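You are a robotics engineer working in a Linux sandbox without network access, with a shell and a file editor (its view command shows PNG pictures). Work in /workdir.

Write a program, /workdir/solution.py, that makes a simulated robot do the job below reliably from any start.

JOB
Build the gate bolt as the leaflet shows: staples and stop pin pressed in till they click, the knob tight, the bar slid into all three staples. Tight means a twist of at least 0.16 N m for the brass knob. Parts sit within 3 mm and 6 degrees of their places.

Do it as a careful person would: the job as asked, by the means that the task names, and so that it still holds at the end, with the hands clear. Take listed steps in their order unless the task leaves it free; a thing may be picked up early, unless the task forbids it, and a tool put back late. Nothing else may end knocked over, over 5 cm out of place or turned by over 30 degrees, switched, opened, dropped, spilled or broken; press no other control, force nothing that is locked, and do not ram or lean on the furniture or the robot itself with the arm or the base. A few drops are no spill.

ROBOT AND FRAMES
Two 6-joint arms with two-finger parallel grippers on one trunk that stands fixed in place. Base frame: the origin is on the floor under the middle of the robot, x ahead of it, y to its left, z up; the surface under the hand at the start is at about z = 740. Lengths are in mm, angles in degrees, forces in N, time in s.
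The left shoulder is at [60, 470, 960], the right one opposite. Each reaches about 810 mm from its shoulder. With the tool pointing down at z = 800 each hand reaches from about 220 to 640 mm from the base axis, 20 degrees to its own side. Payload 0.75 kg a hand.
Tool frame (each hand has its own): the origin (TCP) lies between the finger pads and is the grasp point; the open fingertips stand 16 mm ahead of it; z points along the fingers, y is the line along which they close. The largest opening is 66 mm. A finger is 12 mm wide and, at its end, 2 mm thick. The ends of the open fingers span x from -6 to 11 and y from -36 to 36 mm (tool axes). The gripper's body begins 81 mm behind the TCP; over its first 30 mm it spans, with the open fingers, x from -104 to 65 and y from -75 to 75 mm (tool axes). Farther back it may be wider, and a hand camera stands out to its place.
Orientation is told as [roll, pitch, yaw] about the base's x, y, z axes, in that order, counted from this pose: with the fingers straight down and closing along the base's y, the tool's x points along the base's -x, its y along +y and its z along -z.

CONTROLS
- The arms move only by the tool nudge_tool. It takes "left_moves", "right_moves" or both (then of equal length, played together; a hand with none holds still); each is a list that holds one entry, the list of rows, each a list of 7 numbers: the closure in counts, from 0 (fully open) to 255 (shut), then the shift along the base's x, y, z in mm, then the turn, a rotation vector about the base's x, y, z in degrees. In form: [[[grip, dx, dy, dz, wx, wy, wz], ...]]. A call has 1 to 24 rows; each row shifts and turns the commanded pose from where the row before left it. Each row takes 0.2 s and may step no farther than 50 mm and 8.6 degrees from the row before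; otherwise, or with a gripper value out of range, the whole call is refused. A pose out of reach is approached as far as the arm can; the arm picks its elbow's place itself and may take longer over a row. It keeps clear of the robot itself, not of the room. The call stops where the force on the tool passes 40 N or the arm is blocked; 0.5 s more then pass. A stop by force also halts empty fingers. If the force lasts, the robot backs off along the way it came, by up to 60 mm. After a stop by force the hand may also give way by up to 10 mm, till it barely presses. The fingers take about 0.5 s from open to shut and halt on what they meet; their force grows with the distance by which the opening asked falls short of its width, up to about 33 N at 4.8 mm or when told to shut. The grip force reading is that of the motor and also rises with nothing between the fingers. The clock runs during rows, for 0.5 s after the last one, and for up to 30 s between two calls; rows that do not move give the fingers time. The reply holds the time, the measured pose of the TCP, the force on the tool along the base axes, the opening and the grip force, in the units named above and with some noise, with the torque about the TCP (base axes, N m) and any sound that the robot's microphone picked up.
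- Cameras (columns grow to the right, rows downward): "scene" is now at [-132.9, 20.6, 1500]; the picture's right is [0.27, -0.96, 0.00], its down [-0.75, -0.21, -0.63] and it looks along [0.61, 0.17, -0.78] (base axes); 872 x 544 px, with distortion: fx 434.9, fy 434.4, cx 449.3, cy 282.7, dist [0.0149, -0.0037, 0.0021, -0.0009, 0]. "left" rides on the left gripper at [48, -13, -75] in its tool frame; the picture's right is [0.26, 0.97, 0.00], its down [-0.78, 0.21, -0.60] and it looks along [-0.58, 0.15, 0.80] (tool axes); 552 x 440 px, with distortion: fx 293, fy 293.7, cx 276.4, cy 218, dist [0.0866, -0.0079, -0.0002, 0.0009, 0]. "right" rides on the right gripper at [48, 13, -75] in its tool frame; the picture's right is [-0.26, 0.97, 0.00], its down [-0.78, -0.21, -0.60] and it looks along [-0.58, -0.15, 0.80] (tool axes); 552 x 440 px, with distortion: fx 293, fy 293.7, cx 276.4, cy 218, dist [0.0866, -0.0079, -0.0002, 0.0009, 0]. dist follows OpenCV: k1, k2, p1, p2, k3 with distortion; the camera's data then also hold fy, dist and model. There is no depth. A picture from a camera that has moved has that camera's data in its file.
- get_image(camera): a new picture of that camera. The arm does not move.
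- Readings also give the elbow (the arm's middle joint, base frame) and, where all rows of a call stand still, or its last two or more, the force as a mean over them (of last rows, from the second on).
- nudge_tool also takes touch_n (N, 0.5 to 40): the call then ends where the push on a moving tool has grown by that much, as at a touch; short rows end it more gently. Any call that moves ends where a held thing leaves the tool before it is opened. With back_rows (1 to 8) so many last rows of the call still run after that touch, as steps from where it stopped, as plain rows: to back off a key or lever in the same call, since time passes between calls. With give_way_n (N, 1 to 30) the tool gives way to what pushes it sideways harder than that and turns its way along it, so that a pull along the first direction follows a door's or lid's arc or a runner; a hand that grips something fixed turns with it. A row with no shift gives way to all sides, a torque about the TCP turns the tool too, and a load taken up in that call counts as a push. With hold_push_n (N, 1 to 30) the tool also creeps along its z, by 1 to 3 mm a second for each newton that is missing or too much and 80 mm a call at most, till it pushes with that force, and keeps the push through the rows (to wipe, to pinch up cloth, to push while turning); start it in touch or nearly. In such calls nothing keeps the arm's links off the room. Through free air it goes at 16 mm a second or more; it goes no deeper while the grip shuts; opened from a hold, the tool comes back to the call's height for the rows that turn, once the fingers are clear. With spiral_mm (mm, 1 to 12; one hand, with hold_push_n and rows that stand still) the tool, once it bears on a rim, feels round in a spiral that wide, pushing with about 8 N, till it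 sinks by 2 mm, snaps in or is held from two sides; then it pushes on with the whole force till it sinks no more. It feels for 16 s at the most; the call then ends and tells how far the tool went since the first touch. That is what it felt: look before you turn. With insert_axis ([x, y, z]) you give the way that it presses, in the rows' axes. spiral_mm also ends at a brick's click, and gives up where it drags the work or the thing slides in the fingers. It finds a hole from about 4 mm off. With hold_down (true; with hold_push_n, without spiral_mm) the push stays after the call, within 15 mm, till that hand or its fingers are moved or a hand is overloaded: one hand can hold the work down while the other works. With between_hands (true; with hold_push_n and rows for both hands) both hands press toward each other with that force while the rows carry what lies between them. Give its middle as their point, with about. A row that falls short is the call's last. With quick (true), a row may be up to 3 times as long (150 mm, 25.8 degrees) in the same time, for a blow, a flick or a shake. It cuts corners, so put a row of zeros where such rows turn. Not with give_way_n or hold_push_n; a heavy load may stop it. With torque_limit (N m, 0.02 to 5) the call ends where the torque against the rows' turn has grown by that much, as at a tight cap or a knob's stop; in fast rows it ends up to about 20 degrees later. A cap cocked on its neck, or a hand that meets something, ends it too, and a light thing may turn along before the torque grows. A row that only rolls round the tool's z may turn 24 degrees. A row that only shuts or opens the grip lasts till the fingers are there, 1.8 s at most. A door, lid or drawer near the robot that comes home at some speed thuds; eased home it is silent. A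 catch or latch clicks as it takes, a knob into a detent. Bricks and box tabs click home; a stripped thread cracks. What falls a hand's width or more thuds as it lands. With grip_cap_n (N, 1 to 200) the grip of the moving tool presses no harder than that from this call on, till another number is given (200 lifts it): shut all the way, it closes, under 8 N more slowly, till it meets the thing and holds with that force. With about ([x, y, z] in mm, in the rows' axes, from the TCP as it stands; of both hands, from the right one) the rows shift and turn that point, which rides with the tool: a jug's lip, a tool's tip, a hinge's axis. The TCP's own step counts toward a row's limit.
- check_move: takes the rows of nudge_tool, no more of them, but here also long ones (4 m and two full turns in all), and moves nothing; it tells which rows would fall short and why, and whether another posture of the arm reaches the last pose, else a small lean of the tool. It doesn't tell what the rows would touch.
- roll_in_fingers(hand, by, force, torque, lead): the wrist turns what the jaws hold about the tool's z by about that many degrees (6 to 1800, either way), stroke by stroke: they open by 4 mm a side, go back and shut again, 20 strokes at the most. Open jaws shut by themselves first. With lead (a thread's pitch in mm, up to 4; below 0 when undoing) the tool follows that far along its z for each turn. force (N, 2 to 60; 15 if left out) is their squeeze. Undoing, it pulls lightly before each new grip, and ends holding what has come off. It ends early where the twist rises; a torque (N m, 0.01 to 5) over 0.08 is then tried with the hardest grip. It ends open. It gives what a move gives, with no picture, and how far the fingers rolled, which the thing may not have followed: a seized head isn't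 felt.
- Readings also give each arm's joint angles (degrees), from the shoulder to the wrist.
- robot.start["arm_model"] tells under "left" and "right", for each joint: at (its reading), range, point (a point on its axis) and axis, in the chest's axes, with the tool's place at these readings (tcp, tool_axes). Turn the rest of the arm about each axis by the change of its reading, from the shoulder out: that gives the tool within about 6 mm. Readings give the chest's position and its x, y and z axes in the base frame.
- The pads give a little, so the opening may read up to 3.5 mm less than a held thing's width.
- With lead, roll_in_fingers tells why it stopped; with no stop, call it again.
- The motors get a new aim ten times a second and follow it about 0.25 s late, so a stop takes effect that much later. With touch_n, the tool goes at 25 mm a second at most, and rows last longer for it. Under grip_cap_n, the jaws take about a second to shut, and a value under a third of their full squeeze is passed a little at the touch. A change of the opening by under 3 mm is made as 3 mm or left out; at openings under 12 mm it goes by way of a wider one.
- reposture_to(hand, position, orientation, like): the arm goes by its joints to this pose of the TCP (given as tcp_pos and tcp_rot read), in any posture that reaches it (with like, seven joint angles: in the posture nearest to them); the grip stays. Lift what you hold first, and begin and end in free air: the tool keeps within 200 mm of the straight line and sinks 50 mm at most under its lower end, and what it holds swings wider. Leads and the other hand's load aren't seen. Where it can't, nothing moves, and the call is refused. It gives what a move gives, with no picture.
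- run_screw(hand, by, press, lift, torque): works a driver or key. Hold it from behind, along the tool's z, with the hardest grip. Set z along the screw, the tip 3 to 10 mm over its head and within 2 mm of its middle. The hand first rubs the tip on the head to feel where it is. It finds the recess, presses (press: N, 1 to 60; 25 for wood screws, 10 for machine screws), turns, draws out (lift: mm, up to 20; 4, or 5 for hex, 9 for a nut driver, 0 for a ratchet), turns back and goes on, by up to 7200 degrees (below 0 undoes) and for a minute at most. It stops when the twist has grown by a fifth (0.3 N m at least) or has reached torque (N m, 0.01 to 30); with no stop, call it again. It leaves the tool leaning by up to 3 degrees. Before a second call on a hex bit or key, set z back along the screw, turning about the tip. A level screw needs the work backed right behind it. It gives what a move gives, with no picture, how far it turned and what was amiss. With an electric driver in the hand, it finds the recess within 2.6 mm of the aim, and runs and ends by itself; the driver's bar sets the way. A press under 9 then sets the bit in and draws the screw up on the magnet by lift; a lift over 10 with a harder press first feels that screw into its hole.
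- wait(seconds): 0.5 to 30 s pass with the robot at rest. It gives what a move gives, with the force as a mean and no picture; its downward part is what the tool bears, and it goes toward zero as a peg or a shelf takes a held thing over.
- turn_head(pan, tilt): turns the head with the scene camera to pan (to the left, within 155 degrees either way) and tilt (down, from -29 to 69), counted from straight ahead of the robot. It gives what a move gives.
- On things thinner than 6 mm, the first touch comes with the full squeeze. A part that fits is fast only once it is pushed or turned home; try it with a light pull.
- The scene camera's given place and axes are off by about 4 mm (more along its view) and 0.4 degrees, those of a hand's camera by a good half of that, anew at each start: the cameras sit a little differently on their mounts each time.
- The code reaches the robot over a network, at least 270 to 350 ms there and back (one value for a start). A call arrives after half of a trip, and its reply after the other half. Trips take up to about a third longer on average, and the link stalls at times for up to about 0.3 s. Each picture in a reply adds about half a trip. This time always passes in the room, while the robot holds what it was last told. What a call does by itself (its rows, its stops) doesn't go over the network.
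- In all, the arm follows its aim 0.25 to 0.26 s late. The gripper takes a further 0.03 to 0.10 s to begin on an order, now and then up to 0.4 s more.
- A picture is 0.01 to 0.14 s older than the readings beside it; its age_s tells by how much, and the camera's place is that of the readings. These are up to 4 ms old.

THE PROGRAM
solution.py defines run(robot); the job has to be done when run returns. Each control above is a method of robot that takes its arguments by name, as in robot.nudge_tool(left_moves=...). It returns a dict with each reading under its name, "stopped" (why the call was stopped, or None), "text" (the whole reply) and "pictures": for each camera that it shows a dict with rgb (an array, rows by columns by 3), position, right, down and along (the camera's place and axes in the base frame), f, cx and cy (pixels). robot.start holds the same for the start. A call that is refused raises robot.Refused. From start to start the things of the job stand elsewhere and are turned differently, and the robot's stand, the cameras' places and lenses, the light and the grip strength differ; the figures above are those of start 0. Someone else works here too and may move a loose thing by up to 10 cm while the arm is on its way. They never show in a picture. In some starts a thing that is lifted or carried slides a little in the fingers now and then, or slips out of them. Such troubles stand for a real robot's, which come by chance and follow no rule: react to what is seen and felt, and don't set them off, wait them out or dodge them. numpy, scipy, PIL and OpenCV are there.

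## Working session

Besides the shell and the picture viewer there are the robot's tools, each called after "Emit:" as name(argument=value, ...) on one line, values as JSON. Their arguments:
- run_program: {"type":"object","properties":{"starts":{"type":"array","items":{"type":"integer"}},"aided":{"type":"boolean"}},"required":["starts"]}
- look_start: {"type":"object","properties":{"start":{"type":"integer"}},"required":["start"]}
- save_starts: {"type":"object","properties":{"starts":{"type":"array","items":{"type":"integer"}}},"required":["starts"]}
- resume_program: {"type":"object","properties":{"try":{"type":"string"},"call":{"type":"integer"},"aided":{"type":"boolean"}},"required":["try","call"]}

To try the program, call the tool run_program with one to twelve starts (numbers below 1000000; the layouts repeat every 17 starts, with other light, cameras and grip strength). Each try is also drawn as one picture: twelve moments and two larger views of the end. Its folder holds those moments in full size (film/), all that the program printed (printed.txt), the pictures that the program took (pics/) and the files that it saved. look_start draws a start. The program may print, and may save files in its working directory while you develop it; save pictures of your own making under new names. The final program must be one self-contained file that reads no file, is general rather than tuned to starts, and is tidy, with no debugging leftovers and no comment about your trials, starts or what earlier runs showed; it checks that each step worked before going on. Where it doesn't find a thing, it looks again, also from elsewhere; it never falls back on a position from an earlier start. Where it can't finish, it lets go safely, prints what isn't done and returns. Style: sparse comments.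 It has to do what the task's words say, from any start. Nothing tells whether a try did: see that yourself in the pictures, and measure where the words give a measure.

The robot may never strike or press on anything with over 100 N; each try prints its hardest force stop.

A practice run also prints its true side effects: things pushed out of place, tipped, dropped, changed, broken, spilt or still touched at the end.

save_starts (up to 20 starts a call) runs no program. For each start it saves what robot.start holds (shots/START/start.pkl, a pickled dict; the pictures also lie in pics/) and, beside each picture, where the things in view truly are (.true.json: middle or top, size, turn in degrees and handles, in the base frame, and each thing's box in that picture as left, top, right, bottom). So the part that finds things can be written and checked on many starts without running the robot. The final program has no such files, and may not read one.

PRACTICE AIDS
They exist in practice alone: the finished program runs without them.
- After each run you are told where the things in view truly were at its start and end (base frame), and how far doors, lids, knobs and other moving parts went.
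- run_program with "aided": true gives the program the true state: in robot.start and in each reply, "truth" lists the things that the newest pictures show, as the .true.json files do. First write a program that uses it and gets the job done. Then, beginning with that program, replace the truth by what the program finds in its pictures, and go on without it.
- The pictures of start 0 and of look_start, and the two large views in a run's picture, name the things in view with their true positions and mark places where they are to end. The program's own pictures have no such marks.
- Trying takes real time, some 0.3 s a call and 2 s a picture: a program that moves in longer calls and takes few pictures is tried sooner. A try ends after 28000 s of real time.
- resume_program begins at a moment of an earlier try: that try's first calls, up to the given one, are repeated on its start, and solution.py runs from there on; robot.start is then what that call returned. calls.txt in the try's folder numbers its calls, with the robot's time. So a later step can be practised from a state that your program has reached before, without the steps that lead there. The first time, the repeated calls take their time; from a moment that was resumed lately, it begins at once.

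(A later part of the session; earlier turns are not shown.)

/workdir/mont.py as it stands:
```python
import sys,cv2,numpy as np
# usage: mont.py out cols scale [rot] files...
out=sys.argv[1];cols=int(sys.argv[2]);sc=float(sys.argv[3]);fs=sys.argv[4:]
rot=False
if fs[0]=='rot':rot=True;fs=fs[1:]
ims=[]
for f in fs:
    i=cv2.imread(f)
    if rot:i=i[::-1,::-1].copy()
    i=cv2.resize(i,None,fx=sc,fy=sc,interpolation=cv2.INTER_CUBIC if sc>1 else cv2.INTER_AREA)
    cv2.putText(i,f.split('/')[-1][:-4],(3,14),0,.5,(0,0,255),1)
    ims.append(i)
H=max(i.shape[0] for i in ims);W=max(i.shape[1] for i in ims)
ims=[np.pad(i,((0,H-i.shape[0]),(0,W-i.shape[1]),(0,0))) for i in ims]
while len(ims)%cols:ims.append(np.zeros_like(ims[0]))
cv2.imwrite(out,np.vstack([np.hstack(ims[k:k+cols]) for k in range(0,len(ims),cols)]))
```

```bash
cd /workdir && W=190 ./L 044_start50 | sed -n '/bring_the_board/,$p' | head -70; ls runs/044_start50/*.jpg | tail -12
```

```text
##### bring_the_board_within_reach 83 t 233.8 real 101 cpu 16
=== ck bring_the_board_within_reach 83
  83-84 travel @[ 545.8 -308.3 849.1] q[ 24. 37. 77. -15. 65. -91.] t241.1 
  85-86 travel @[ 518.5 -270.7 828.9] q[ 40. 40. 88. -54. 65. -88.] t244.9 
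83-87 examine staple[ 568 -313 747] => staple[ 568 -313 747] 
    fit[5]x18 s=0.83 n=201 d= [ 0.2 -0.1 -0.1 -0.1 -0. 19. ]
    fit[2]x18 s=0.50 n=95 d= [ 1. 0.6 -0.3 -0. -0. 30.9]
87 > move staple[ 568 -313 747] (grip(z[ 0.77 0. -0.64],o48,w1.00),grip(z[ 0.77 0. -0.64],o41,w0.80)) 
  87-87 plan_move staple[ 568 -313 747] (grip(z[ 0.77 0. -0.64],o48,w1.00),grip(z[ 0.77 0. -0.64],o41,w0.80)) => (right,grip(z[1. 0. 0.],o48,w1.00),@[-1.1 0. 7. ],@[ 427. -308. 740.]) cpu2.5
  87 > pick right staple[ 568 -313 747] grip(z[1. 0. 0.],o48,w1.00) @[-1.1 0. 7. ]
    87-88 open_to 48 o=48.1 
    88-89 travel @[ 566.5 -302.6 796.6] q[ 17. 47. 68. 0. 66. -81.] t255.3 
    90-90 confirm View staple[ 568 -313 747] 
        fit[5]x1 s=0.73 n=146 d= [-0.1 -0. 0.1 -0. -0. 0.4]
    90-91 settle @[ 566.4 -302.6 772.7] 1.50 3 miss [-0.5 0.9 0.1 0.1 0.1 -0.1] F[-4.0, -1.2, -0.8] 
    91-95 lower @[ 566.4 -302.6 759.7] => 0.05 miss [-0.9 -0.1 -0.1 -0.2 0.3 0.1] F[-3.1, -1.5, -0.4] 
    95-99 settle @[ 566.4 -302.6 758.7] 1.00 0.80 miss [ 0.3 0.8 0.7 0.1 -0.1 -0.1] F[-0.4, 0.0, -1.8] 
    99-100 open_to 0 o=31.0 
  87-101 pick 
  101 > put_down right @[ 427. -308. 740.]
    101-103 travel @[ 427. -317.7 783. ] q[ 23. 26. 110. -2. 42. 114.] t284.6 
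    103-105 settle @[ 427. -317.7 763. ] 2 2 miss [-0.5 -0.5 0.1 -0.1 0.2 -0.1] F[-2.7, -0.6, -1.5] 
    105-108 lower @[ 427. -317.7 758. ] => -0.05 miss [-1.5 0. 0. 0. 0.4 -0.1] F[-0.1, 0.4, -0.4] 
    108-109 open_to 40.00 o=40.0 
  101-110 put_down 
87-110 move => True cpu3.3
110 > pull (right,complex128,complex128,)
  110-111 open_to 22 o=22.0 
  111-113 travel @[ 625.1 -158.1 825.8] q[ 24. 56. 49. 16. 55. -35.] t306.6 
   see_board s=0.90 [-0.1 -0.3 -0.1 -0. 0. 0. ]
  114-115 settle @[ 625.4 -158.1 801.7] 1.50 3 miss [-0.3 -0.7 0.1 -0.2 0.1 -0.1] F[13.0, 5.2, -1.5] 
  115-119 lower @[ 625.4 -158.1 788.7] => -0.08 miss [ 1.3 -0.2 -0.2 -0.1 -0.4 0. ] F[5.4, 3.0, -0.8] 
  119-121 settle @[ 625.4 -158.1 787.7] 1.00 0.80 miss [ 0.6 -0.1 -0. -0.1 -0.1 -0. ] F[-5.2, -2.7, -0.8] 
  121-122 open_to 0 o=5.6 
      *** 130 [] stopped in row 2 (right hand): the held thing left the tool; the commanded pose is now the measured one
110-130 pull => !! the right arm was stopped: stopped in row 2 (right hand): the held thing left the tool; the commanded pose is now the measured one 
TROUBLE 130 bring_the_board_within_reach the right arm was stopped: stopped in row 2 (right hand): the held thing left the tool; the commanded pose is now the measured one
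130 > recover
  130 > let_go left
  130-131 let_go 
  131 > let_go right
  131-133 let_go 
130-133 recover 
133 > pull (right,complex128,complex128,)
  133-134 open_to 22 o=22.0 
  134-136 travel @[ 621.5 -163.2 822.9] q[ 24. 57. 46. 13. 60. 147.] t358.2 
133-137 pull => !! the board has moved 
TROUBLE 137 bring_the_board_within_reach the board has moved
137 > recover
  137 > let_go left
  137-138 let_go 
  138 > let_go right
       send 140 0 aim [ 24.7 53.6 52.2 14. 53.2 146.1] q [ 24.5 57.3 44.9 13.1 60.4 147.3] raw [24.4, 57.4, 0.0, 44.9, 13.1, 60.4, 147.2] ["right joints allow a turn about the tool's z of: [
    139-140 open_to 31.00 o=31.0 
       send 141 7 aim [ 24.7 50.8 48.2 13.2 60. 147.7] q [ 24.5 56. 39.3 12.6 67.5 148.8] raw [24.5, 56.1, 0.0, 39.2, 12.6, 67.6, 148.7] ["right joints allow a turn about the tool's z of: [2
  138-141 let_go 
137-141 recover 
141 > pull (right,complex128,complex128,)
       send 142 0 aim [ 24.7 50.8 48.2 13.2 60. 147.7] q [ 24.5 56. 39.8 12.6 66.8 148.7] raw [24.5, 56.1, 0.0, 39.7, 12.7, 66.8, 148.7] ["right joints allow a turn about the tool's z of: [2
  141-142 open_to 22 o=22.0 
  142-144 travel @[ 625.4 -158.1 825.7] q[ 25. 51. 57. 14. 48. -34.] t376.9 
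141-145 pull => !! the board has moved 
TROUBLE 145 bring_the_board_within_reach the board has moved
145 > recover
  145 > let_go left
  145-146 let_go 
  146 > let_go right
    147-148 open_to 31.00 o=31.0 
  146-149 let_go 
145-149 recover 
runs/044_start50/f0050_sight_mark0.jpg
runs/044_start50/f0058_examine0.jpg
runs/044_start50/f0058_examine1.jpg
runs/044_start50/f0064_examine0.jpg
runs/044_start50/f0064_examine1.jpg
runs/044_start50/f0075_examine0.jpg
runs/044_start50/f0075_examine1.jpg
runs/044_start50/f0083_examine0.jpg
runs/044_start50/f0083_examine1.jpg
runs/044_start50/f0087_examine0.jpg
runs/044_start50/f0087_examine1.jpg
runs/044_start50/f0090_confirm0.jpg
```

```bash
cd /workdir && W=200 ./L 044_start45 'open_to|send' | sed -n '/##### start_the_bar/,$p' | head -120
```

```text
##### start_the_bar 537 t 1180.2 real 476 cpu 57
=== ck start_the_bar 537
537 > fetch bar[540 286 752] (@[-163. 0. 11.]) 
    538-539 travel @[517.3 281.7 854.7] q[ 30. 35. 80. -21. 67. -87.] t1186.4 
    540-541 travel @[551.6 267.2 854.8] q[ 31. 51. 51. -24. 88. -151.] t1190.5 
    542-542 find_bore left bar[545 288 747] (View,View) => @[544.8 288.4 746.7] 
        fit[1]x2 s=0.77 n=13 d= [ 0.2 -0.4 -0. 0. 0. 0. ]
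  537-542 examine bar[540 286 752] => bar[545 288 747] cpu1.9
      fit[1]x2 s=0.77 n=13 d= [ 0.2 -0.4 -0. 0. 0. 0. ]
  542 > pick left bar[545 288 747] grip(z[ 0. 0. -1.],o32,w1.00) @[0. 0. 6.]
    543-545 travel @[548.3 287.6 799.4] q[21. 44. 73. -3. 65. 7.] t1202.6 
    546-546 confirm View bar[545 289 747] 
        fit[4]x1 s=0.93 n=211 d= [-0. 0.2 -0.2 -0. 0. 0. ]
    546-547 settle @[548.3 287.8 775.2] 1.50 3 miss [ 1. 0.3 -1.5 -0. -0.2 0.4] F[-2.6, 0.7, -0.3] 
    547-551 lower @[548.3 287.8 762.2] => -0.10 miss [-0.3 -0. -0.1 -0.2 -0. -0. ] F[-2.5, 0.6, -1.0] 
    551-552 settle @[548.3 287.8 761.2] 1.00 0.80 miss [-0.1 0.4 -0.5 -0.1 0.1 -0.1] F[-0.2, -1.0, -1.1] 
  542-554 pick 
537-554 fetch => @[-163. 0. 11.] cpu2.3
      *** 555 [] stopped in row 4 (left hand): the held thing left the tool; the commanded pose is now the measured one
554-555 travel @[558.6 214.2 834.5] => !! the left arm was stopped: stopped in row 4 (left hand): the held thing left the tool; the commanded pose is now the measured one q[22. 42. 69. -6. 70. 1.] t12
TROUBLE 555 start_the_bar the left arm was stopped: stopped in row 4 (left hand): the held thing left the tool; the commanded pose is now the measured one
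555 > recover
  555 > let_go left
  555-557 let_go 
  557 > let_go right
  557-558 let_go 
      558-559 travel @[ 250. 480. 1050.] q[ -1. -32. 120. -5. 93. -5.] t1228.1 
  558-560 review 
      fit[47]x13 s=0.82 n=166 d= [ 0.2 -0.2 -0.1 -0. -0. -0.2]
      fit[9]x13 s=1.00 n=120 d= [ 0. -0.1 -0.1 0. 0. -0.3]
      fit[6]x13 s=0.93 n=118 d= [ 0.9 -0.4 -0.1 -0. -0. -2.5]
  560 > seek
    561-562 travel @[534.6 323.5 949.8] q[ 9. 29. 74. 19. 80. 29.] t1234.6 
      563-564 travel @[544.8 311.7 848. ] q[10. 38. 78. 22. 68. 23.] t1237.3 
      565-566 travel @[550.1 269. 848.7] q[24. 43. 65. -6. 74. 80.] t1240.9 
      567-567 find_bore left bar[542 290 746] (View,View) => @[541.6 290. 745.9] 
          fit[1]x2 s=0.87 n=14 d= [-0.2 0.1 0. -0. -0. -0. ]
    563-567 examine bar[541 288 746] => bar[542 290 746] 
        fit[1]x2 s=0.87 n=14 d= [-0.2 0.1 0. -0. -0. -0. ]
  560-567 seek cpu1.5
555-567 recover cpu2.1
567 > fetch bar[542 290 746] (@[-163. 0. 11.]) 
    567-568 travel @[564. 294.4 848.2] q[15. 46. 59. 9. 80. 69.] t1244.7 
    569-570 travel @[529.7 308.9 848.3] q[12. 33. 86. 18. 59. -2.] t1249.0 
    571-571 find_bore left bar[541 290 746] (View,View) => @[541.5 289.8 746.2] 
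        fit[1]x2 s=0.73 n=13 d= [ 0. -0. -0. -0. -0. -0.]
  567-571 examine bar[542 290 746] => bar[541 290 746] 
      fit[1]x2 s=0.73 n=13 d= [ 0. -0. -0. -0. -0. -0.]
  571 > pick left bar[541 290 746] grip(z[ 0. 0. -1.],o32,w1.00) @[0. 0. 6.]
    572-573 travel @[545.1 290. 798.9] q[21. 44. 74. -1. 64. 3.] t1254.0 
    574-574 confirm View bar[541 290 746] 
        fit[4]x1 s=0.95 n=215 d= [-0.5 -0. 0.2 0. -0.1 0. ]
    574-576 settle @[544.6 290. 775.1] 1.50 3 miss [-0.1 -0. 0.2 0.3 -0.1 -0.1] F[-0.5, 0.2, -0.7] 
    576-582 lower @[544.6 290. 762.1] => -1.56 miss [-0.2 -0. 1.6 0.6 0.1 0.1] F[2.0, -0.9, -0.6] 
    582-582 settle @[544.6 290. 761.1] 1.00 0.80 miss [-0.2 -0. 0.6 0.6 0.1 0.1] F[2.0, -0.9, -0.6] 
  571-584 pick 
567-584 fetch => @[-163. 0. 11.] 
584-586 travel @[558.6 214.2 833.4] q[ 28. 53. 48. -4. 83. -123.] t1278.8 
586-589 settle @[558.6 214.2 807.4] 1.50 2.50 miss [-0.9 0.5 -0.9 0.2 0.1 -0.1] F[8.9, -4.6, -3.5] 
   see_board s=0.97 [ 0.7 0.4 -0.1 -0. 0.1 -0.1]
589-590 sight 
    fit[4]x2 s=0.69 n=202 d= [-0.4 -0.3 0.3 -0.6 0.8 -0. ]
    fit[47]x2 s=0.97 n=154 d= [-0.3 -0.8 -0.1 0.1 -0.1 -0.1]
590-592 settle @[558.6 213.3 796.8] 0.80 1.00 [-86.8 -0. 12.6] miss [-0.2 -0.1 -0.7 0.3 0.1 -0.1] F[-1.3, 0.1, -4.4] 
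592-594 settle @[558.6 213.3 794.1] 0.70 0.70 [-86.8 -0. 12.6] miss [ 0.1 -0. -0.3 0.3 -0.1 0. ] F[2.7, -1.4, -3.9] 
      *** 597 ['heard: pop'] None
  604-605 travel @[485.8 186.2 887.3] q[ 41. 32. 78. -20. 67. -108.] t1315.3 
  606-607 travel @[457.6 136.8 867.1] q[ 58. 48. 66. -52. 85. -92.] t1318.8 
   see_board s=0.55 [ 1.5 -0.1 -0.3 -0. -0. 0.4]
603-608 see_bar bar[492 169 779] (([..],hole)) => !! the bar is not where it was put 
    fit[47]x6 s=0.55 n=784 d= [-1.3 -0.8 -0.3 0. 0. 0.4]
    fit[1]x6 s=0.42 n=24 d= [ 2.3 1.1 0. 0. 0. -0. ]
TROUBLE 608 start_the_bar the bar is not where it was put
608 > recover
  608 > let_go left
  608-609 let_go 
  609 > let_go right
  609-610 let_go 
      610-612 travel @[ 250. 480. 1050.] q[ -1. -33. 121. -7. 91. -2.] t1330.0 
      613-614 travel @[408.1 148.1 966.2] q[34. 26. 77. 19. 83. 25.] t1335.1 
      615-615 sight_mark View board[399 110 766] => True 
          fit[47]x4 s=0.85 n=316 d= [-0.3 -0.5 -0.5 0.3 -0.5 0.3]
      615-617 travel @[422.2 71.9 851.5] q[ 61. 58. 45. -41. 97. 148.] t1343.8 
      618-618 sight_mark View board[400 110 766] => True cpu1.9
          fit[47]x20 s=0.78 n=307 d= [ 1.6 0.3 0.3 -0.2 0. 0. ]
      618-621 travel @[443.8 193. 832.2] q[ 25. 29. 99. 34. 52. -148.] t1360.8 
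      622-622 sight_mark View board[400 110 766] => True 
          fit[47]x15 s=0.82 n=334 d= [-0.5 -0.2 0.4 0.2 0.2 -0.2]
    613-622 calibrate left 2 cpu5.7
  610-622 review cpu6.3
      fit[47]x25 s=0.82 n=334 d= [-0.5 -0.2 0.4 0.2 0.2 -0.2]
      fit[9]x25 s=1.00 n=120 d= [ 0. -0.1 -0.1 0. 0. -0.3]
      fit[6]x25 s=0.96 n=118 d= [ 0.9 -0.3 -0.1 -0. -0. -2.6]
  622 > seek
  622-622 seek 
608-622 recover cpu6.3
622 > fetch bar[492 169 779] (@[-163. 0. 11.]) 
    622-623 travel @[477.3 186.3 881.3] q[ 39. 28. 86. -15. 55. -141.] t1366.3 
    624-625 travel @[428.1 157.5 861.1] q[ 59. 29. 102. -65. 54. -94.] t1369.8 
    626-626 find_bore left bar[524 189 774] (View,View) => @[524.2 188.9 774.2] 
        fit[1]x2 s=0.71 n=14 d= [ 0.1 -0.1 -0. 0. -0. 0. ]
  622-626 examine bar[492 169 779] => bar[524 189 774] cpu1.6
      fit[1]x2 s=0.71 n=14 d= [ 0.1 -0.1 -0. 0. -0. 0. ]
  626 > pick left bar[524 189 774] grip(z[ 0. 0. -1.],o32,w1.00) @[0. 0. 6.]
    627-629 travel @[527. 193. 826.5] q[30. 44. 69. -2. 66. 61.] t1383.9 
    630-630 confirm View bar[524 189 774] 
        fit[4]x1 s=0.86 n=168 d= [-0.1 -0.1 0.2 0. 0. -0.3]
    630-632 settle @[527. 192.9 802.6] 1.50 3 miss [-0.3 0.7 -0.2 0.3 0.7 0. ] F[-2.6, -0.2, 0.4] 
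    632-637 lower @[527. 192.9 789.6] => -1.30 miss [-1.1 0.3 1.4 -0. 0.7 -0.3] F[-1.6, 0.3, -0.8] 
    637-638 settle @[527. 192.9 788.6] 1.00 0.80 miss [-0.2 -0.2 0.2 -0.1 0.5 0. ] F[6.0, -3.1, -1.2] 
  626-640 pick 
622-640 fetch => @[-163. 0. 11.] cpu2.3
640-642 travel @[532.4 197.9 833.7] q[ 30. 49. 56. -2. 78. -121.] t1410.1 
642-644 settle @[532.4 197.9 807.7] 1.50 2.50 miss [ 0. -0.8 -0.7 0.1 0.5 0.1] F[-1.6, 1.4, -2.7] 
   see_board s=0.96 [ 0.7 -0.1 -0.2 -0. 0.1 -0.1]
644-645 sight 
    fit[4]x2 s=0.55 n=220 d= [ 0. -0.1 0.1 -3.3 5.3 1.1]
    fit[47]x2 s=0.96 n=160 d= [-0.7 -0.3 -0.2 0. -0. -0.1]
645-648 settle @[530.5 196.6 796.8] 0.80 1.00 [-85.8 1.8 5.5] miss [-0.8 -0.1 -0.5 0.2 0.6 -0.2] F[-7.1, 4.8, -4.7] 
648-652 settle @[530.5 196.6 794.1] 0.70 0.70 [-85.8 1.8 5.5] miss [ 0.1 -0.1 -0.2 0.2 0.2 -0. ] F[1.4, -1.2, -4.2] 
```

```bash
cd /workdir && W=200 ./L 044_start45 'open_to|send' | sed -n '/##### start_the_bar/,$p' | sed -n '121,175p'; ls runs/044_start45/f0[67]*.jpg; cd runs/044_start45; python3 ../../mont.py ../../v/a.png 2 0.8 f0590_sight0.jpg f0608_see_bar0.jpg f0626_examine0.jpg f0645_sight0.jpg
```

```text
  662-663 travel @[459.5 169.6 889. ] q[ 44. 31. 80. -21. 67. -103.] t1448.9 
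  664-665 travel @[431.3 120.2 868.7] q[ 61. 47. 66. -51. 87. -90.] t1452.1 
   see_board s=0.88 [-0.5 0.3 -0.1 -0. -0.1 0.1]
661-666 see_bar bar[466 153 779] (([..],hole)) => -79.48 
    fit[47]x6 s=0.88 n=800 d= [ 0.6 0.1 -0.1 -0. 0.1 0.1]
    fit[1]x6 s=0.74 n=23 d= [-4. -3.3 -0. 0. -0. -0. ]

##### press_the_staple_home_again 666 t 1452.1 real 589 cpu 74
=== ck press_the_staple_home_again 666
666 > press [-55. 0. 23.2] 25
  667-669 travel @[448.3 138.4 847.1] q[42. 38. 75. -7. 68. 11.] t1462.6 
   see_board s=0.86 [-0.1 -0.1 0.1 0. -0. 0.1]
  670-673 settle @[448.2 138.6 819.2] 1.00 2 [ 3.5 0. 16.2] miss [ 0.2 0.2 -0.1 0. 0.3 0.1] F[-3.3, 0.8, -0.1] 
  673-680 lower @[448.2 138.6 808.7] [ 3.5 0. 16.2] => -1.11 miss [ 0.1 -0.1 1. -0. 0.1 -0.1] F[-3.8, 4.1, -0.6] 
666-684 press => (-6.17,False) 
684 > press [-55. 0. 23.2] 28
  684-685 travel @[446.9 137.3 847.2] q[ 42. 39. 73. -5. 70. -22.] t1489.8 
   see_board s=0.76 [ 0.3 0.6 -0.2 -0. 0. -0.3]
  686-688 settle @[447.2 136.4 819.1] 1.00 2 [ 3.5 -0. 16.2] miss [-0.4 -0.4 0.3 0.4 -0. 0.1] F[4.0, -4.0, -0.9] 
  688-694 lower @[447.2 136.4 808.6] [ 3.5 -0. 16.2] => 0.08 miss [ 0.2 -0.5 -0.1 0.5 -0.2 -0.1] F[-2.1, 0.6, 0.2] 
684-698 press => (-5.86,False) 
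698 > press [-55. 0. 23.2] 31
  698-699 travel @[448.9 139.4 847.1] q[42. 39. 73. -7. 70. 40.] t1515.4 
   see_board s=0.92 [-0.3 -0.4 0.4 0. 0. 0.3]
  700-703 settle @[448.8 140.2 819.4] 1.00 2 [ 3.5 0. 16.2] miss [ 0.1 0.6 0.1 0.9 0.1 -0.1] F[1.8, -1.1, -1.4] 
  703-709 lower @[448.8 140.2 808.9] [ 3.5 0. 16.2] => -1.66 miss [-1.3 0.8 1.6 0.8 0.2 -0. ] F[2.9, -2.6, -1.7] 
698-713 press => (-6.36,False) 
713 > press [-55. 0. 23.2] 34
  713-715 travel @[441.8 140.2 847.4] q[ 42. 39. 72. -4. 73. -142.] t1547.2 
   see_board s=0.78 [ 0.4 -0.2 -0.1 0. -0. -0.1]
  716-717 settle @[441.4 140.1 819.3] 1.00 2 [ 3.5 0. 16.2] miss [ 0.2 0.8 -1.2 0.2 -0.1 0.2] F[0.3, -0.8, -1.1] 
  717-723 lower @[441.4 140.1 808.8] [ 3.5 0. 16.2] => -0.08 miss [ 0.9 -1.1 -0. -0.2 -0.1 0.2] F[3.4, -4.3, -2.1] 
713-727 press => (-5.90,False) 
TROUBLE 727 press_the_staple_home_again the staple does not click home
727 > recover
  727 > let_go left
  727-729 let_go 
  729 > let_go right
  729-730 let_go 
      730-732 travel @[ 250. 480. 1050.] q[ -0. -34. 122. -7. 90. -3.] t1580.0 
  730-733 review 
      fit[42]x13 s=0.80 n=134 d= [ 0.3 0.4 -0. -0. 0. -0.1]
      fit[9]x13 s=1.00 n=119 d= [ 0.2 -0.2 -0.1 0. 0. -0.3]
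      fit[6]x13 s=0.94 n=118 d= [ 1.1 -0.5 -0.1 -0. 0. -2.5]
  733 > seek
    734-735 travel @[432.4 178.7 949.8] q[30. 19. 90. 19. 66. 46.] t1587.1 
      736-737 travel @[568.2 252.6 849. ] q[18. 38. 79. 19. 52. 59.] t1590.4 
      738-739 travel @[589.4 282. 837.2] q[ 13. 45. 66. 22. 66. 150.] t1595.6 
    736-740 examine staple[577 230 747] 
        fit[5]x18 s=0.24 n=149 d= [-0.8 -0.1 -0.1 -0. -0. 12.4]
        fit[2]x18 s=0.31 n=96 d= [-0. 0.9 0.7 -0. -0. 2.7]
      740-741 travel @[590.3 229.8 849.3] q[ 23. 46. 62. 5. 63. 135.] t1599.5 
      742-743 travel @[563.1 218.6 849.4] q[24. 37. 78. 10. 49. 43.] t1604.4 
      744-745 travel @[565.7 272.3 828. ] q[11. 35. 96. 59. 37. 78.] t1609.6 
    740-746 examine staple[583 208 747] 
runs/044_start45/f0608_see_bar0.jpg
runs/044_start45/f0608_see_bar1.jpg
runs/044_start45/f0615_sight_mark0.jpg
runs/044_start45/f0618_sight_mark0.jpg
runs/044_start45/f0622_review0.jpg
runs/044_start45/f0622_review1.jpg
runs/044_start45/f0622_sight_mark0.jpg
runs/044_start45/f0626_examine0.jpg
runs/044_start45/f0626_find_bore0.jpg
runs/044_start45/f0630_confirm0.jpg
runs/044_start45/f0645_sight0.jpg
runs/044_start45/f0666_see_bar0.jpg
runs/044_start45/f0666_see_bar1.jpg
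runs/044_start45/f0733_review0.jpg
runs/044_start45/f0740_examine0.jpg
runs/044_start45/f0740_examine1.jpg
runs/044_start45/f0746_examine0.jpg
runs/044_start45/f0746_examine1.jpg
runs/044_start45/f0757_examine0.jpg
runs/044_start45/f0757_examine1.jpg
runs/044_start45/f0765_examine0.jpg
runs/044_start45/f0765_examine1.jpg
runs/044_start45/f0782_examine0.jpg
runs/044_start45/f0782_examine1.jpg
runs/044_start45/f0792_examine0.jpg
runs/044_start45/f0792_examine1.jpg
```

View /workdir/v/a.png

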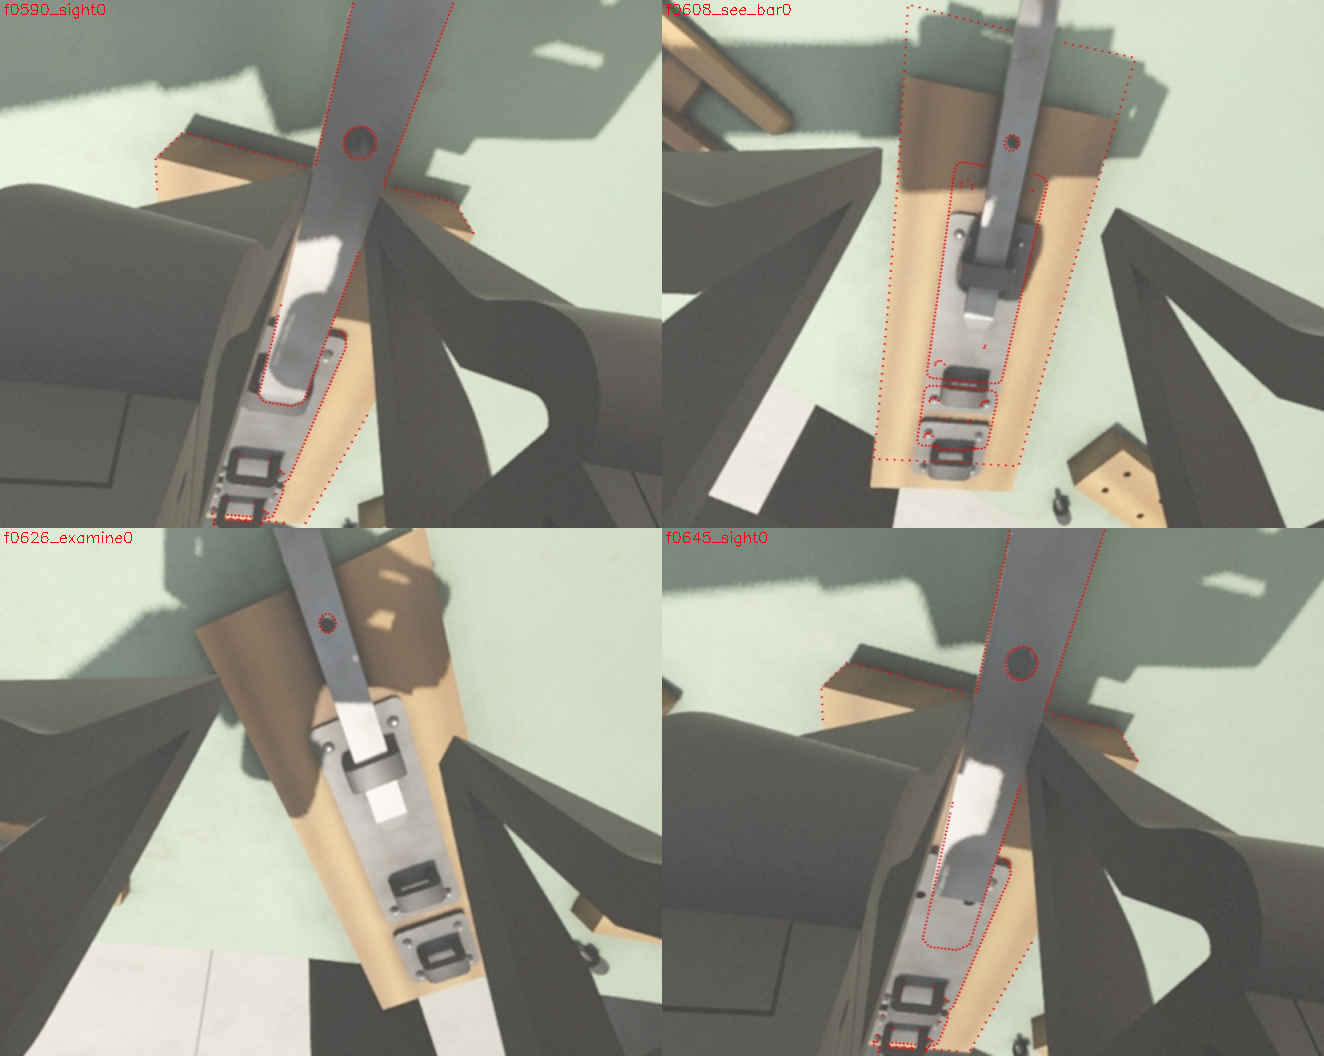

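```bash
cd /workdir && for s in 6 34 39 40 41 44 47 48; do echo "== $s"; grep -E 'TROUBLE|pop|again' runs/044_start$s/log.txt | grep -v '^===' | cut -c1-130; grep FINAL runs/044_start$s/log.txt | cut -c1-420; done
```

```text
== 6
FINAL [('back plate', [-9.5, -0.1, 2.0], 0), ('keeper plate', [103.1, 0.2, 2.0], 0), ('bar', [19.9, -0.2, 11.0], 0), ('staple', [35.7, -0.0, 6.0], 0), ('staple', [102.1, 0.5, 6.0], 0), ('staple', [-54.7, -0.1, 6.0], 0), ('knob', [2.2, 0.3, 29.0], 0), ('pin', [-124.9, 0.6, 3.0], 1)]
== 34
TROUBLE 173 lay_the_back_plate_on_its_pegs the left arm was stopped: stopped in row 14 (left hand): the held thing left the tool; 
FINAL [('back plate', [-10.0, -0.6, 2.0], 0), ('keeper plate', [102.3, -0.0, 2.0], 0), ('bar', [21.2, 0.3, 11.0], 0), ('staple', [-54.7, 0.4, 6.0], 0), ('staple', [102.3, -0.0, 6.0], 0), ('staple', [34.4, 0.4, 6.0], 0), ('knob', [3.0, 0.5, 29.0], 0), ('pin', [-125.4, -0.6, 3.0], 1)]
== 39
FINAL [('back plate', [-10.0, -0.0, 2.0], 0), ('keeper plate', [102.0, -0.8, 2.0], 0), ('bar', [21.4, -0.2, 11.0], 0), ('staple', [-55.0, -0.1, 6.0], 0), ('staple', [34.2, -0.5, 6.0], 0), ('staple', [102.0, -0.8, 6.0], 0), ('knob', [2.8, -0.4, 29.0], 0), ('pin', [-125.6, 0.5, 3.0], 0)]
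== 40
TROUBLE 500 press_staple_2_in the staple has moved
FINAL [('back plate', [-9.8, -0.5, 2.0], 0), ('keeper plate', [102.5, -0.8, 2.0], 0), ('bar', [21.2, -0.6, 11.0], 0), ('staple', [35.1, -0.6, 6.0], 0), ('staple', [-54.8, -0.4, 6.0], 0), ('staple', [101.6, -0.4, 6.0], 0), ('knob', [3.2, -0.1, 29.0], 0), ('pin', [-125.4, -0.1, 3.0], 1)]
== 41
TROUBLE 153 lay_the_back_plate_on_its_pegs the grip on the back plate failed
TROUBLE 209 lay_the_keeper_plate_on_its_pegs the left arm was stopped: stopped in row 4 (left hand): the held thing left the tool;
FINAL [('back plate', [-9.8, 0.5, 2.0], 0), ('keeper plate', [101.2, 1.4, 2.0], 0), ('bar', [19.0, 0.8, 11.0], 0), ('staple', [101.6, 0.4, 6.0], 0), ('staple', [-55.7, 0.0, 6.0], 0), ('staple', [34.2, 0.3, 6.0], 0), ('knob', [0.9, 0.4, 29.0], 0), ('pin', [-125.0, -0.9, 3.0], 1)]
== 44
      *** 618 ['heard: pop, pop, pop'] None
TROUBLE 621 tighten_the_knob the knob has left the fingers
TROUBLE 656 tighten_the_knob the knob is stuck above the bar
##### press_the_staple_home_again 764 t 1745.6 real 797 cpu 56
##### press_the_staple_home_again 779 t 1774.8 real 807 cpu 57
##### press_the_staple_home_again 797 t 1806.2 real 821 cpu 57
FINAL [('back plate', [-10.0, -0.3, 2.0], 0), ('keeper plate', [102.2, -0.1, 2.0], 0), ('bar', [19.0, -0.3, 11.0], 0), ('staple', [35.1, -0.4, 6.0], 0), ('staple', [102.2, -0.1, 6.0], 0), ('staple', [-55.1, -0.2, 6.0], 0), ('knob', [1.0, -0.1, 29.0], 0), ('pin', [-125.3, 0.7, 3.0], 1)]
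== 47
TROUBLE 414 press_staple_3_in the staple has moved
TROUBLE 788 tighten_the_knob the knob has left the fingers
FINAL [('back plate', [-9.5, 0.6, 2.0], 0), ('keeper plate', [102.1, 1.9, 2.0], 0), ('bar', [19.7, 0.7, 11.0], 0), ('staple', [101.8, 0.9, 6.0], 0), ('staple', [-54.8, 0.6, 6.0], 0), ('staple', [34.9, 1.0, 6.0], 0), ('knob', [1.3, 0.6, 29.0], 0), ('pin', [-125.2, -0.1, 3.0], 1)]
== 48
TROUBLE 275 lay_the_keeper_plate_on_its_pegs the left arm was stopped: stopped in row 18 (left hand): the held thing left the tool
TROUBLE 508 press_staple_3_in the right arm was stopped: stopped in row 6 (right hand): the held thing left the tool; the commande
TROUBLE 546 press_staple_3_in the right arm was stopped: stopped in row 5 (right hand): the held thing left the tool; the commande
FINAL [('back plate', [-9.1, 0.2, 2.0], 0), ('keeper plate', [102.4, -0.1, 2.0], 0), ('bar', [20.1, -0.2, 11.0], 0), ('staple', [102.4, -0.1, 6.0], 0), ('staple', [35.1, 0.1, 6.0], 0), ('staple', [-54.2, 0.3, 6.0], 0), ('knob', [2.0, 0.2, 29.0], 0), ('pin', [-124.5, 0.2, 3.0], 2)]
```

```bash
cd /workdir && W=170 ./L 044_start43 'open_to|send|travel|fit\[' | sed -n '/##### slide_the_bar/,$p' | grep -v 'see_board' | head -130 | sed -n '1,40p;62,130p'
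```

```text
##### slide_the_bar_in 723 t 1561.0 real 606 cpu 73
=== ck slide_the_bar_in 723
723-728 see_bar bar[530 296 779] (([..],hole)) => -83.08 
728 > slide bar[530 296 779] 103.08
  730-731 settle @[539.6 400.5 808.1] 1.50 3 miss [ 0.5 1.3 -0.4 0.1 -0.2 -0.3] F[0.5, -0.8, -0.5] 
  731-736 lower @[539.6 400.5 795.1] => -1.75 miss [ 1.1 -0.6 1.6 -0.5 -0.4 0.1] F[-0.7, 0.2, -1.3] 
  736-737 settle @[539.6 400.5 794.1] 1.00 0.80 miss [-0.4 -0.4 0.6 -0.4 -0. -0. ] F[-1.2, 0.5, -1.7] 
      *** 744 ['heard: pop'] None
      *** 746 ['heard: snap'] None
  737-751 shove @[539.6 400.5 794.1] [-0.1 -1. -0. ] 108.08 => 110.59 
728-753 slide 
753-758 see_bar bar[520 191 779] (([..],hole)) => 21.66 
758 > slide bar[520 191 779] -1.66
  761-764 settle @[510.6 88.2 806.6] 1.50 3 miss [ 0.9 -1. 0.2 0.1 -0.3 0.1] F[-3.5, 3.5, -0.3] 
  764-768 lower @[510.6 88.2 793.6] => -0.42 miss [ 0.3 -0. 0.2 0.4 -0.1 0.3] F[-0.3, -0.4, -0.5] 
  768-768 settle @[510.6 88.2 792.6] 1.00 0.80 miss [ 0.3 -0. -0.8 0.4 -0.1 0.3] F[-0.3, -0.4, -0.5] 
  768-770 shove @[510.6 88.2 792.6] [0.1 1. 0. ] 6.66 => 6.41 
758-772 slide 
772-777 see_bar bar[520 191 779] (([..],hole)) => 21.33 

##### press_the_staple_home_again 777 t 1675.1 real 652 cpu 76
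=== ck press_the_staple_home_again 777
777 > press [-55. 0. 23.2] 25
  780-782 settle @[525. 269.8 819.5] 1.00 2 [ 3.5 0. 16.2] miss [-0.1 0.5 -0.1 -0. 0.5 0.1] F[9.5, -3.8, -1.3] 
  782-789 lower @[525. 269.8 809. ] [ 3.5 0. 16.2] => -1.26 miss [-0.4 -0.6 1.2 -0.3 0.3 0.1] F[-3.3, 1.5, -0.3] 
777-795 press => (-0.52,False) 

##### press_the_staple_home_again 795 t 1709.0 real 664 cpu 76
=== ck press_the_staple_home_again 795
795 > press [35. 0. 23.2] 25
  798-801 settle @[521.8 175.8 819.3] 1.00 2 [ 3.5 0. 16.2] miss [ 0.7 0.3 0.8 0.4 -0.6 0. ] F[-5.1, 2.0, -1.3] 
  801-807 lower @[521.8 175.8 808.8] [ 3.5 0. 16.2] => -1.47 miss [ 1.1 -0.7 1.1 0.3 -0.5 0.2] F[-3.8, 3.1, -0.3] 
795-813 press => (-0.25,False) 

##### press_the_staple_home_again 813 t 1745.2 real 677 cpu 77
=== ck press_the_staple_home_again 813
813 > press [102. 0. 23.2] 25
  815-817 settle @[512.6 113.5 819.1] 1.00 2 [-0.5 0. 16.2] miss [ 0. -0. -0.2 0.4 0. -0. ] F[5.0, -3.0, -1.7] 
  817-823 lower @[512.6 113.5 808.6] [-0.5 0. 16.2] => -0.39 miss [-0.2 0.4 0.3 0.5 0. -0.1] F[-6.0, 3.8, 0.1] 
813-829 press => (-0.54,False) 
    869-870 settle @[306.4 58.2 774.3] 1.50 3 miss [ 0.2 -0.7 0.5 0.1 0. -0.2] F[0.4, 0.2, -2.3] 
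    870-874 lower @[306.4 58.2 761.3] => 0.15 miss [ 1.1 -0.2 -0.5 0.4 -0. -0. ] F[0.4, -1.0, 0.8] 
    874-875 settle @[306.4 58.2 760.3] 1.00 0.80 miss [-0.1 0.4 -0. 0.6 0.3 -0.2] F[-1.6, 1.2, -0.4] 
  866-877 pick 
829-877 fetch => @[ 3.5 -0.1 17. ] cpu3.5
877 > insert @[ 3.5 -0.1 17. ] 7 6.30 3
  879-880 settle @[522.3 216.3 833.5] 2 3 miss [-0.1 -0. 1.7 -0.4 0.2 -0.1] F[2.3, -0.8, -1.7] 
  880-881 sight 
  881-882 settle @[522.2 217.7 826.6] 0.70 1.50 [22.8 0.1 32.3] miss [ 0.4 0.1 0.4 -0.1 -0.3 -0. ] F[3.4, -0.8, -1.7] 
  882-888 lower @[522.2 217.7 819.6] [22.8 0.1 32.3] => 4.53 miss [-0.7 0.8 -4.7 0.4 0.1 -0.2] F[-1.9, 0.1, -1.0] 
  889-889 settle @[522.2 217.7 833.6] 2 3 miss [-1.7 0.5 0.8 0.3 0.2 -0.4] F[7.4, -1.3, -3.4] 
  889-890 sight 
  890-892 settle @[522.4 216.4 826.8] 0.70 1.50 [22.6 0.3 32.7] miss [ 0.2 -0.3 -0.1 -0.1 0.3 -0.3] F[0.3, 0.5, -2.4] 
  892-897 lower @[522.4 216.4 819.8] [22.6 0.3 32.7] => 4.42 miss [-2.3 0.2 -6.1 -0.1 0.4 0.1] F[-8.4, 1.8, 0.8] 
  898-899 settle @[522.3 218. 833.8] 2 3 miss [-0.6 -0.6 -0.3 0.3 -0.6 0.5] F[-0.6, 0.8, -2.0] 
  899-900 sight 
  900-901 settle @[522.6 219.5 826.6] 0.70 1.50 [22.4 0.3 32.9] miss [ 0. -0.1 -0.7 -0.2 0.1 0.1] F[-2.2, 0.4, -2.5] 
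  901-907 lower @[522.6 219.5 819.6] [22.4 0.3 32.9] => 5.59 miss [-1. 1.2 -6.1 0.3 0.2 -0.1] F[-5.0, 0.7, -1.0] 
  908-908 settle @[522.6 217.9 833.6] 2 3 miss [-1.4 -0.7 -1.6 0.2 0.4 -0.2] F[6.6, -1.2, -3.8] 
  908-909 sight 
  909-912 settle @[522.2 217.7 826.8] 0.70 1.50 [22.4 0.5 32.9] miss [ 0.2 0.4 -0.5 -0.2 0. -0. ] F[-4.2, -0.5, -1.2] 
  912-918 lower @[522.2 217.7 819.8] [22.4 0.5 32.9] => 4.42 miss [-0.8 0.5 -4.4 -0.1 0.2 -0.2] F[-4.4, 0.4, -1.0] 
  919-919 settle @[522.2 217.7 833.8] 2 3 miss [ 1.1 0.1 2.5 -0.2 -0.3 -0.1] F[-1.6, -0.8, -3.7] 
  919-920 sight 
  920-922 settle @[522.8 214.1 826.9] 0.70 1.50 [22.2 0.1 32.9] miss [ 0.5 -0.5 -0.2 -0.3 -0.1 0.1] F[-2.5, 0.5, -2.4] 
  922-928 lower @[522.8 214.1 819.9] [22.2 0.1 32.9] => 4.33 miss [ 0.1 0.6 -4.7 0.4 -0.1 0.1] F[-4.2, 0.3, -0.4] 
  929-931 settle @[522.7 217.3 833.9] 2 3 miss [-0.7 -0.4 -0.6 1.2 -0.3 0.2] F[-0.7, 0.5, -2.7] 
  931-932 sight 
  932-934 settle @[522.7 220.1 826.7] 0.70 1.50 [22.2 0. 32.6] miss [ 0.4 -0.2 -0.6 -0.1 -0.2 0. ] F[-2.2, 0.8, -2.1] 
  934-939 lower @[522.7 220.1 819.7] [22.2 0. 32.6] => 4.79 miss [-0.6 0.9 -5.1 0.2 -0.3 -0.1] F[-4.2, 0.4, -0.7] 
877-940 insert => !! the knob does not go in cpu2.2
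TROUBLE 940 set_the_knob the knob does not go in
GAVE UP the knob does not go in
=== ck end 940
940 > let_go left
  942-942 plan_move knob[523 211 843] ((16,left,grip(z[ 0.77 0. -0.64],o42,w1.00),@[-12.8 0. 13. ])) => (left,grip(z[ 0.77 0. -0.64],o42,w1.00),@[-12.8 0. 13. ],@[405. 22
  942 > put_down left @[405. 220. 740.]
    944-945 settle @[386.1 219.6 766. ] 2 2 miss [-1.2 -0.7 0.8 0.1 -0.3 -0.3] F[-1.3, 2.7, 0.4] 
    945-949 lower @[386.1 219.6 761. ] => -0.81 miss [-0.2 -0.5 0.8 0.2 -0.4 -0.1] F[-0.9, 1.1, -2.1] 
  942-951 put_down 
940-953 let_go cpu2.1
955 > let_go right
955-956 let_go 
FINAL [('back plate', [-10.0, 0.1, 2.0], 0), ('keeper plate', [102.4, -0.1, 2.0], 180), ('bar', [22.1, -0.1, 11.0], 0), ('staple', [102.4, -0.1, 6.0], 0), ('staple', [-55
```

```bash
cd /workdir/runs/044_start43; ls f08[89]*.jpg f09*.jpg f03[0-9]*.jpg | tr '\n' ' '; W=170 ../../L 044_start43 | sed -n '/877 > insert/,/890-892/p'; python3 ../../mont.py ../../v/a.png 2 0.8 f0881_sight0.jpg f0900_sight0.jpg f0777_see_bar0.jpg f0777_see_bar1.jpg
```

```text
f0300_examine0.jpg f0300_examine1.jpg f0304_examine0.jpg f0304_examine1.jpg f0306_confirm0.jpg f0319_review0.jpg f0326_examine0.jpg f0326_examine1.jpg f0330_examine0.jpg f0330_examine1.jpg f0332_confirm0.jpg f0338_review0.jpg f0342_examine0.jpg f0342_examine1.jpg f0348_examine0.jpg f0348_examine1.jpg f0351_confirm0.jpg f0366_sight0.jpg f0385_examine0.jpg f0385_examine1.jpg f0391_examine0.jpg f0391_examine1.jpg f0394_confirm0.jpg f0881_sight0.jpg f0890_sight0.jpg f0900_sight0.jpg f0909_sight0.jpg f0920_sight0.jpg f0932_sight0.jpg 877 > insert @[ 3.5 -0.1 17. ] 7 6.30 3
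  877-879 travel @[522.3 216.3 851.5] q[ 11. 41. 82. 59. 66. -112.] t1886.8 
  879-880 settle @[522.3 216.3 833.5] 2 3 miss [-0.1 -0. 1.7 -0.4 0.2 -0.1] F[2.3, -0.8, -1.7] 
     see_board s=0.95 [ 0.3 -0.4 -0. -0.1 -0.1 0.1]
  880-881 sight 
      fit[4]x2 s=0.42 n=89 d= [-0.1 -2.1 0.1 -0.9 -0.1 0. ]
      fit[47]x2 s=0.95 n=129 d= [-0.4 -0.2 -0. -0. 0.1 0.1]
  881-882 settle @[522.2 217.7 826.6] 0.70 1.50 [22.8 0.1 32.3] miss [ 0.4 0.1 0.4 -0.1 -0.3 -0. ] F[3.4, -0.8, -1.7] 
  882-888 lower @[522.2 217.7 819.6] [22.8 0.1 32.3] => 4.53 miss [-0.7 0.8 -4.7 0.4 0.1 -0.2] F[-1.9, 0.1, -1.0] 
  889-889 settle @[522.2 217.7 833.6] 2 3 miss [-1.7 0.5 0.8 0.3 0.2 -0.4] F[7.4, -1.3, -3.4] 
     see_board s=0.95 [-0.1 0.1 0. -0. -0. -0. ]
  889-890 sight 
      fit[4]x2 s=0.45 n=90 d= [ 0.1 -0.4 -0.1 -0.4 -0.4 -0. ]
      fit[47]x2 s=0.95 n=130 d= [ 0.1 0.1 0. -0. 0. -0. ]
  890-892 settle @[522.4 216.4 826.8] 0.70 1.50 [22.6 0.3 32.7] miss [ 0.2 -0.3 -0.1 -0.1 0.3 -0.3] F[0.3, 0.5, -2.4] 
```

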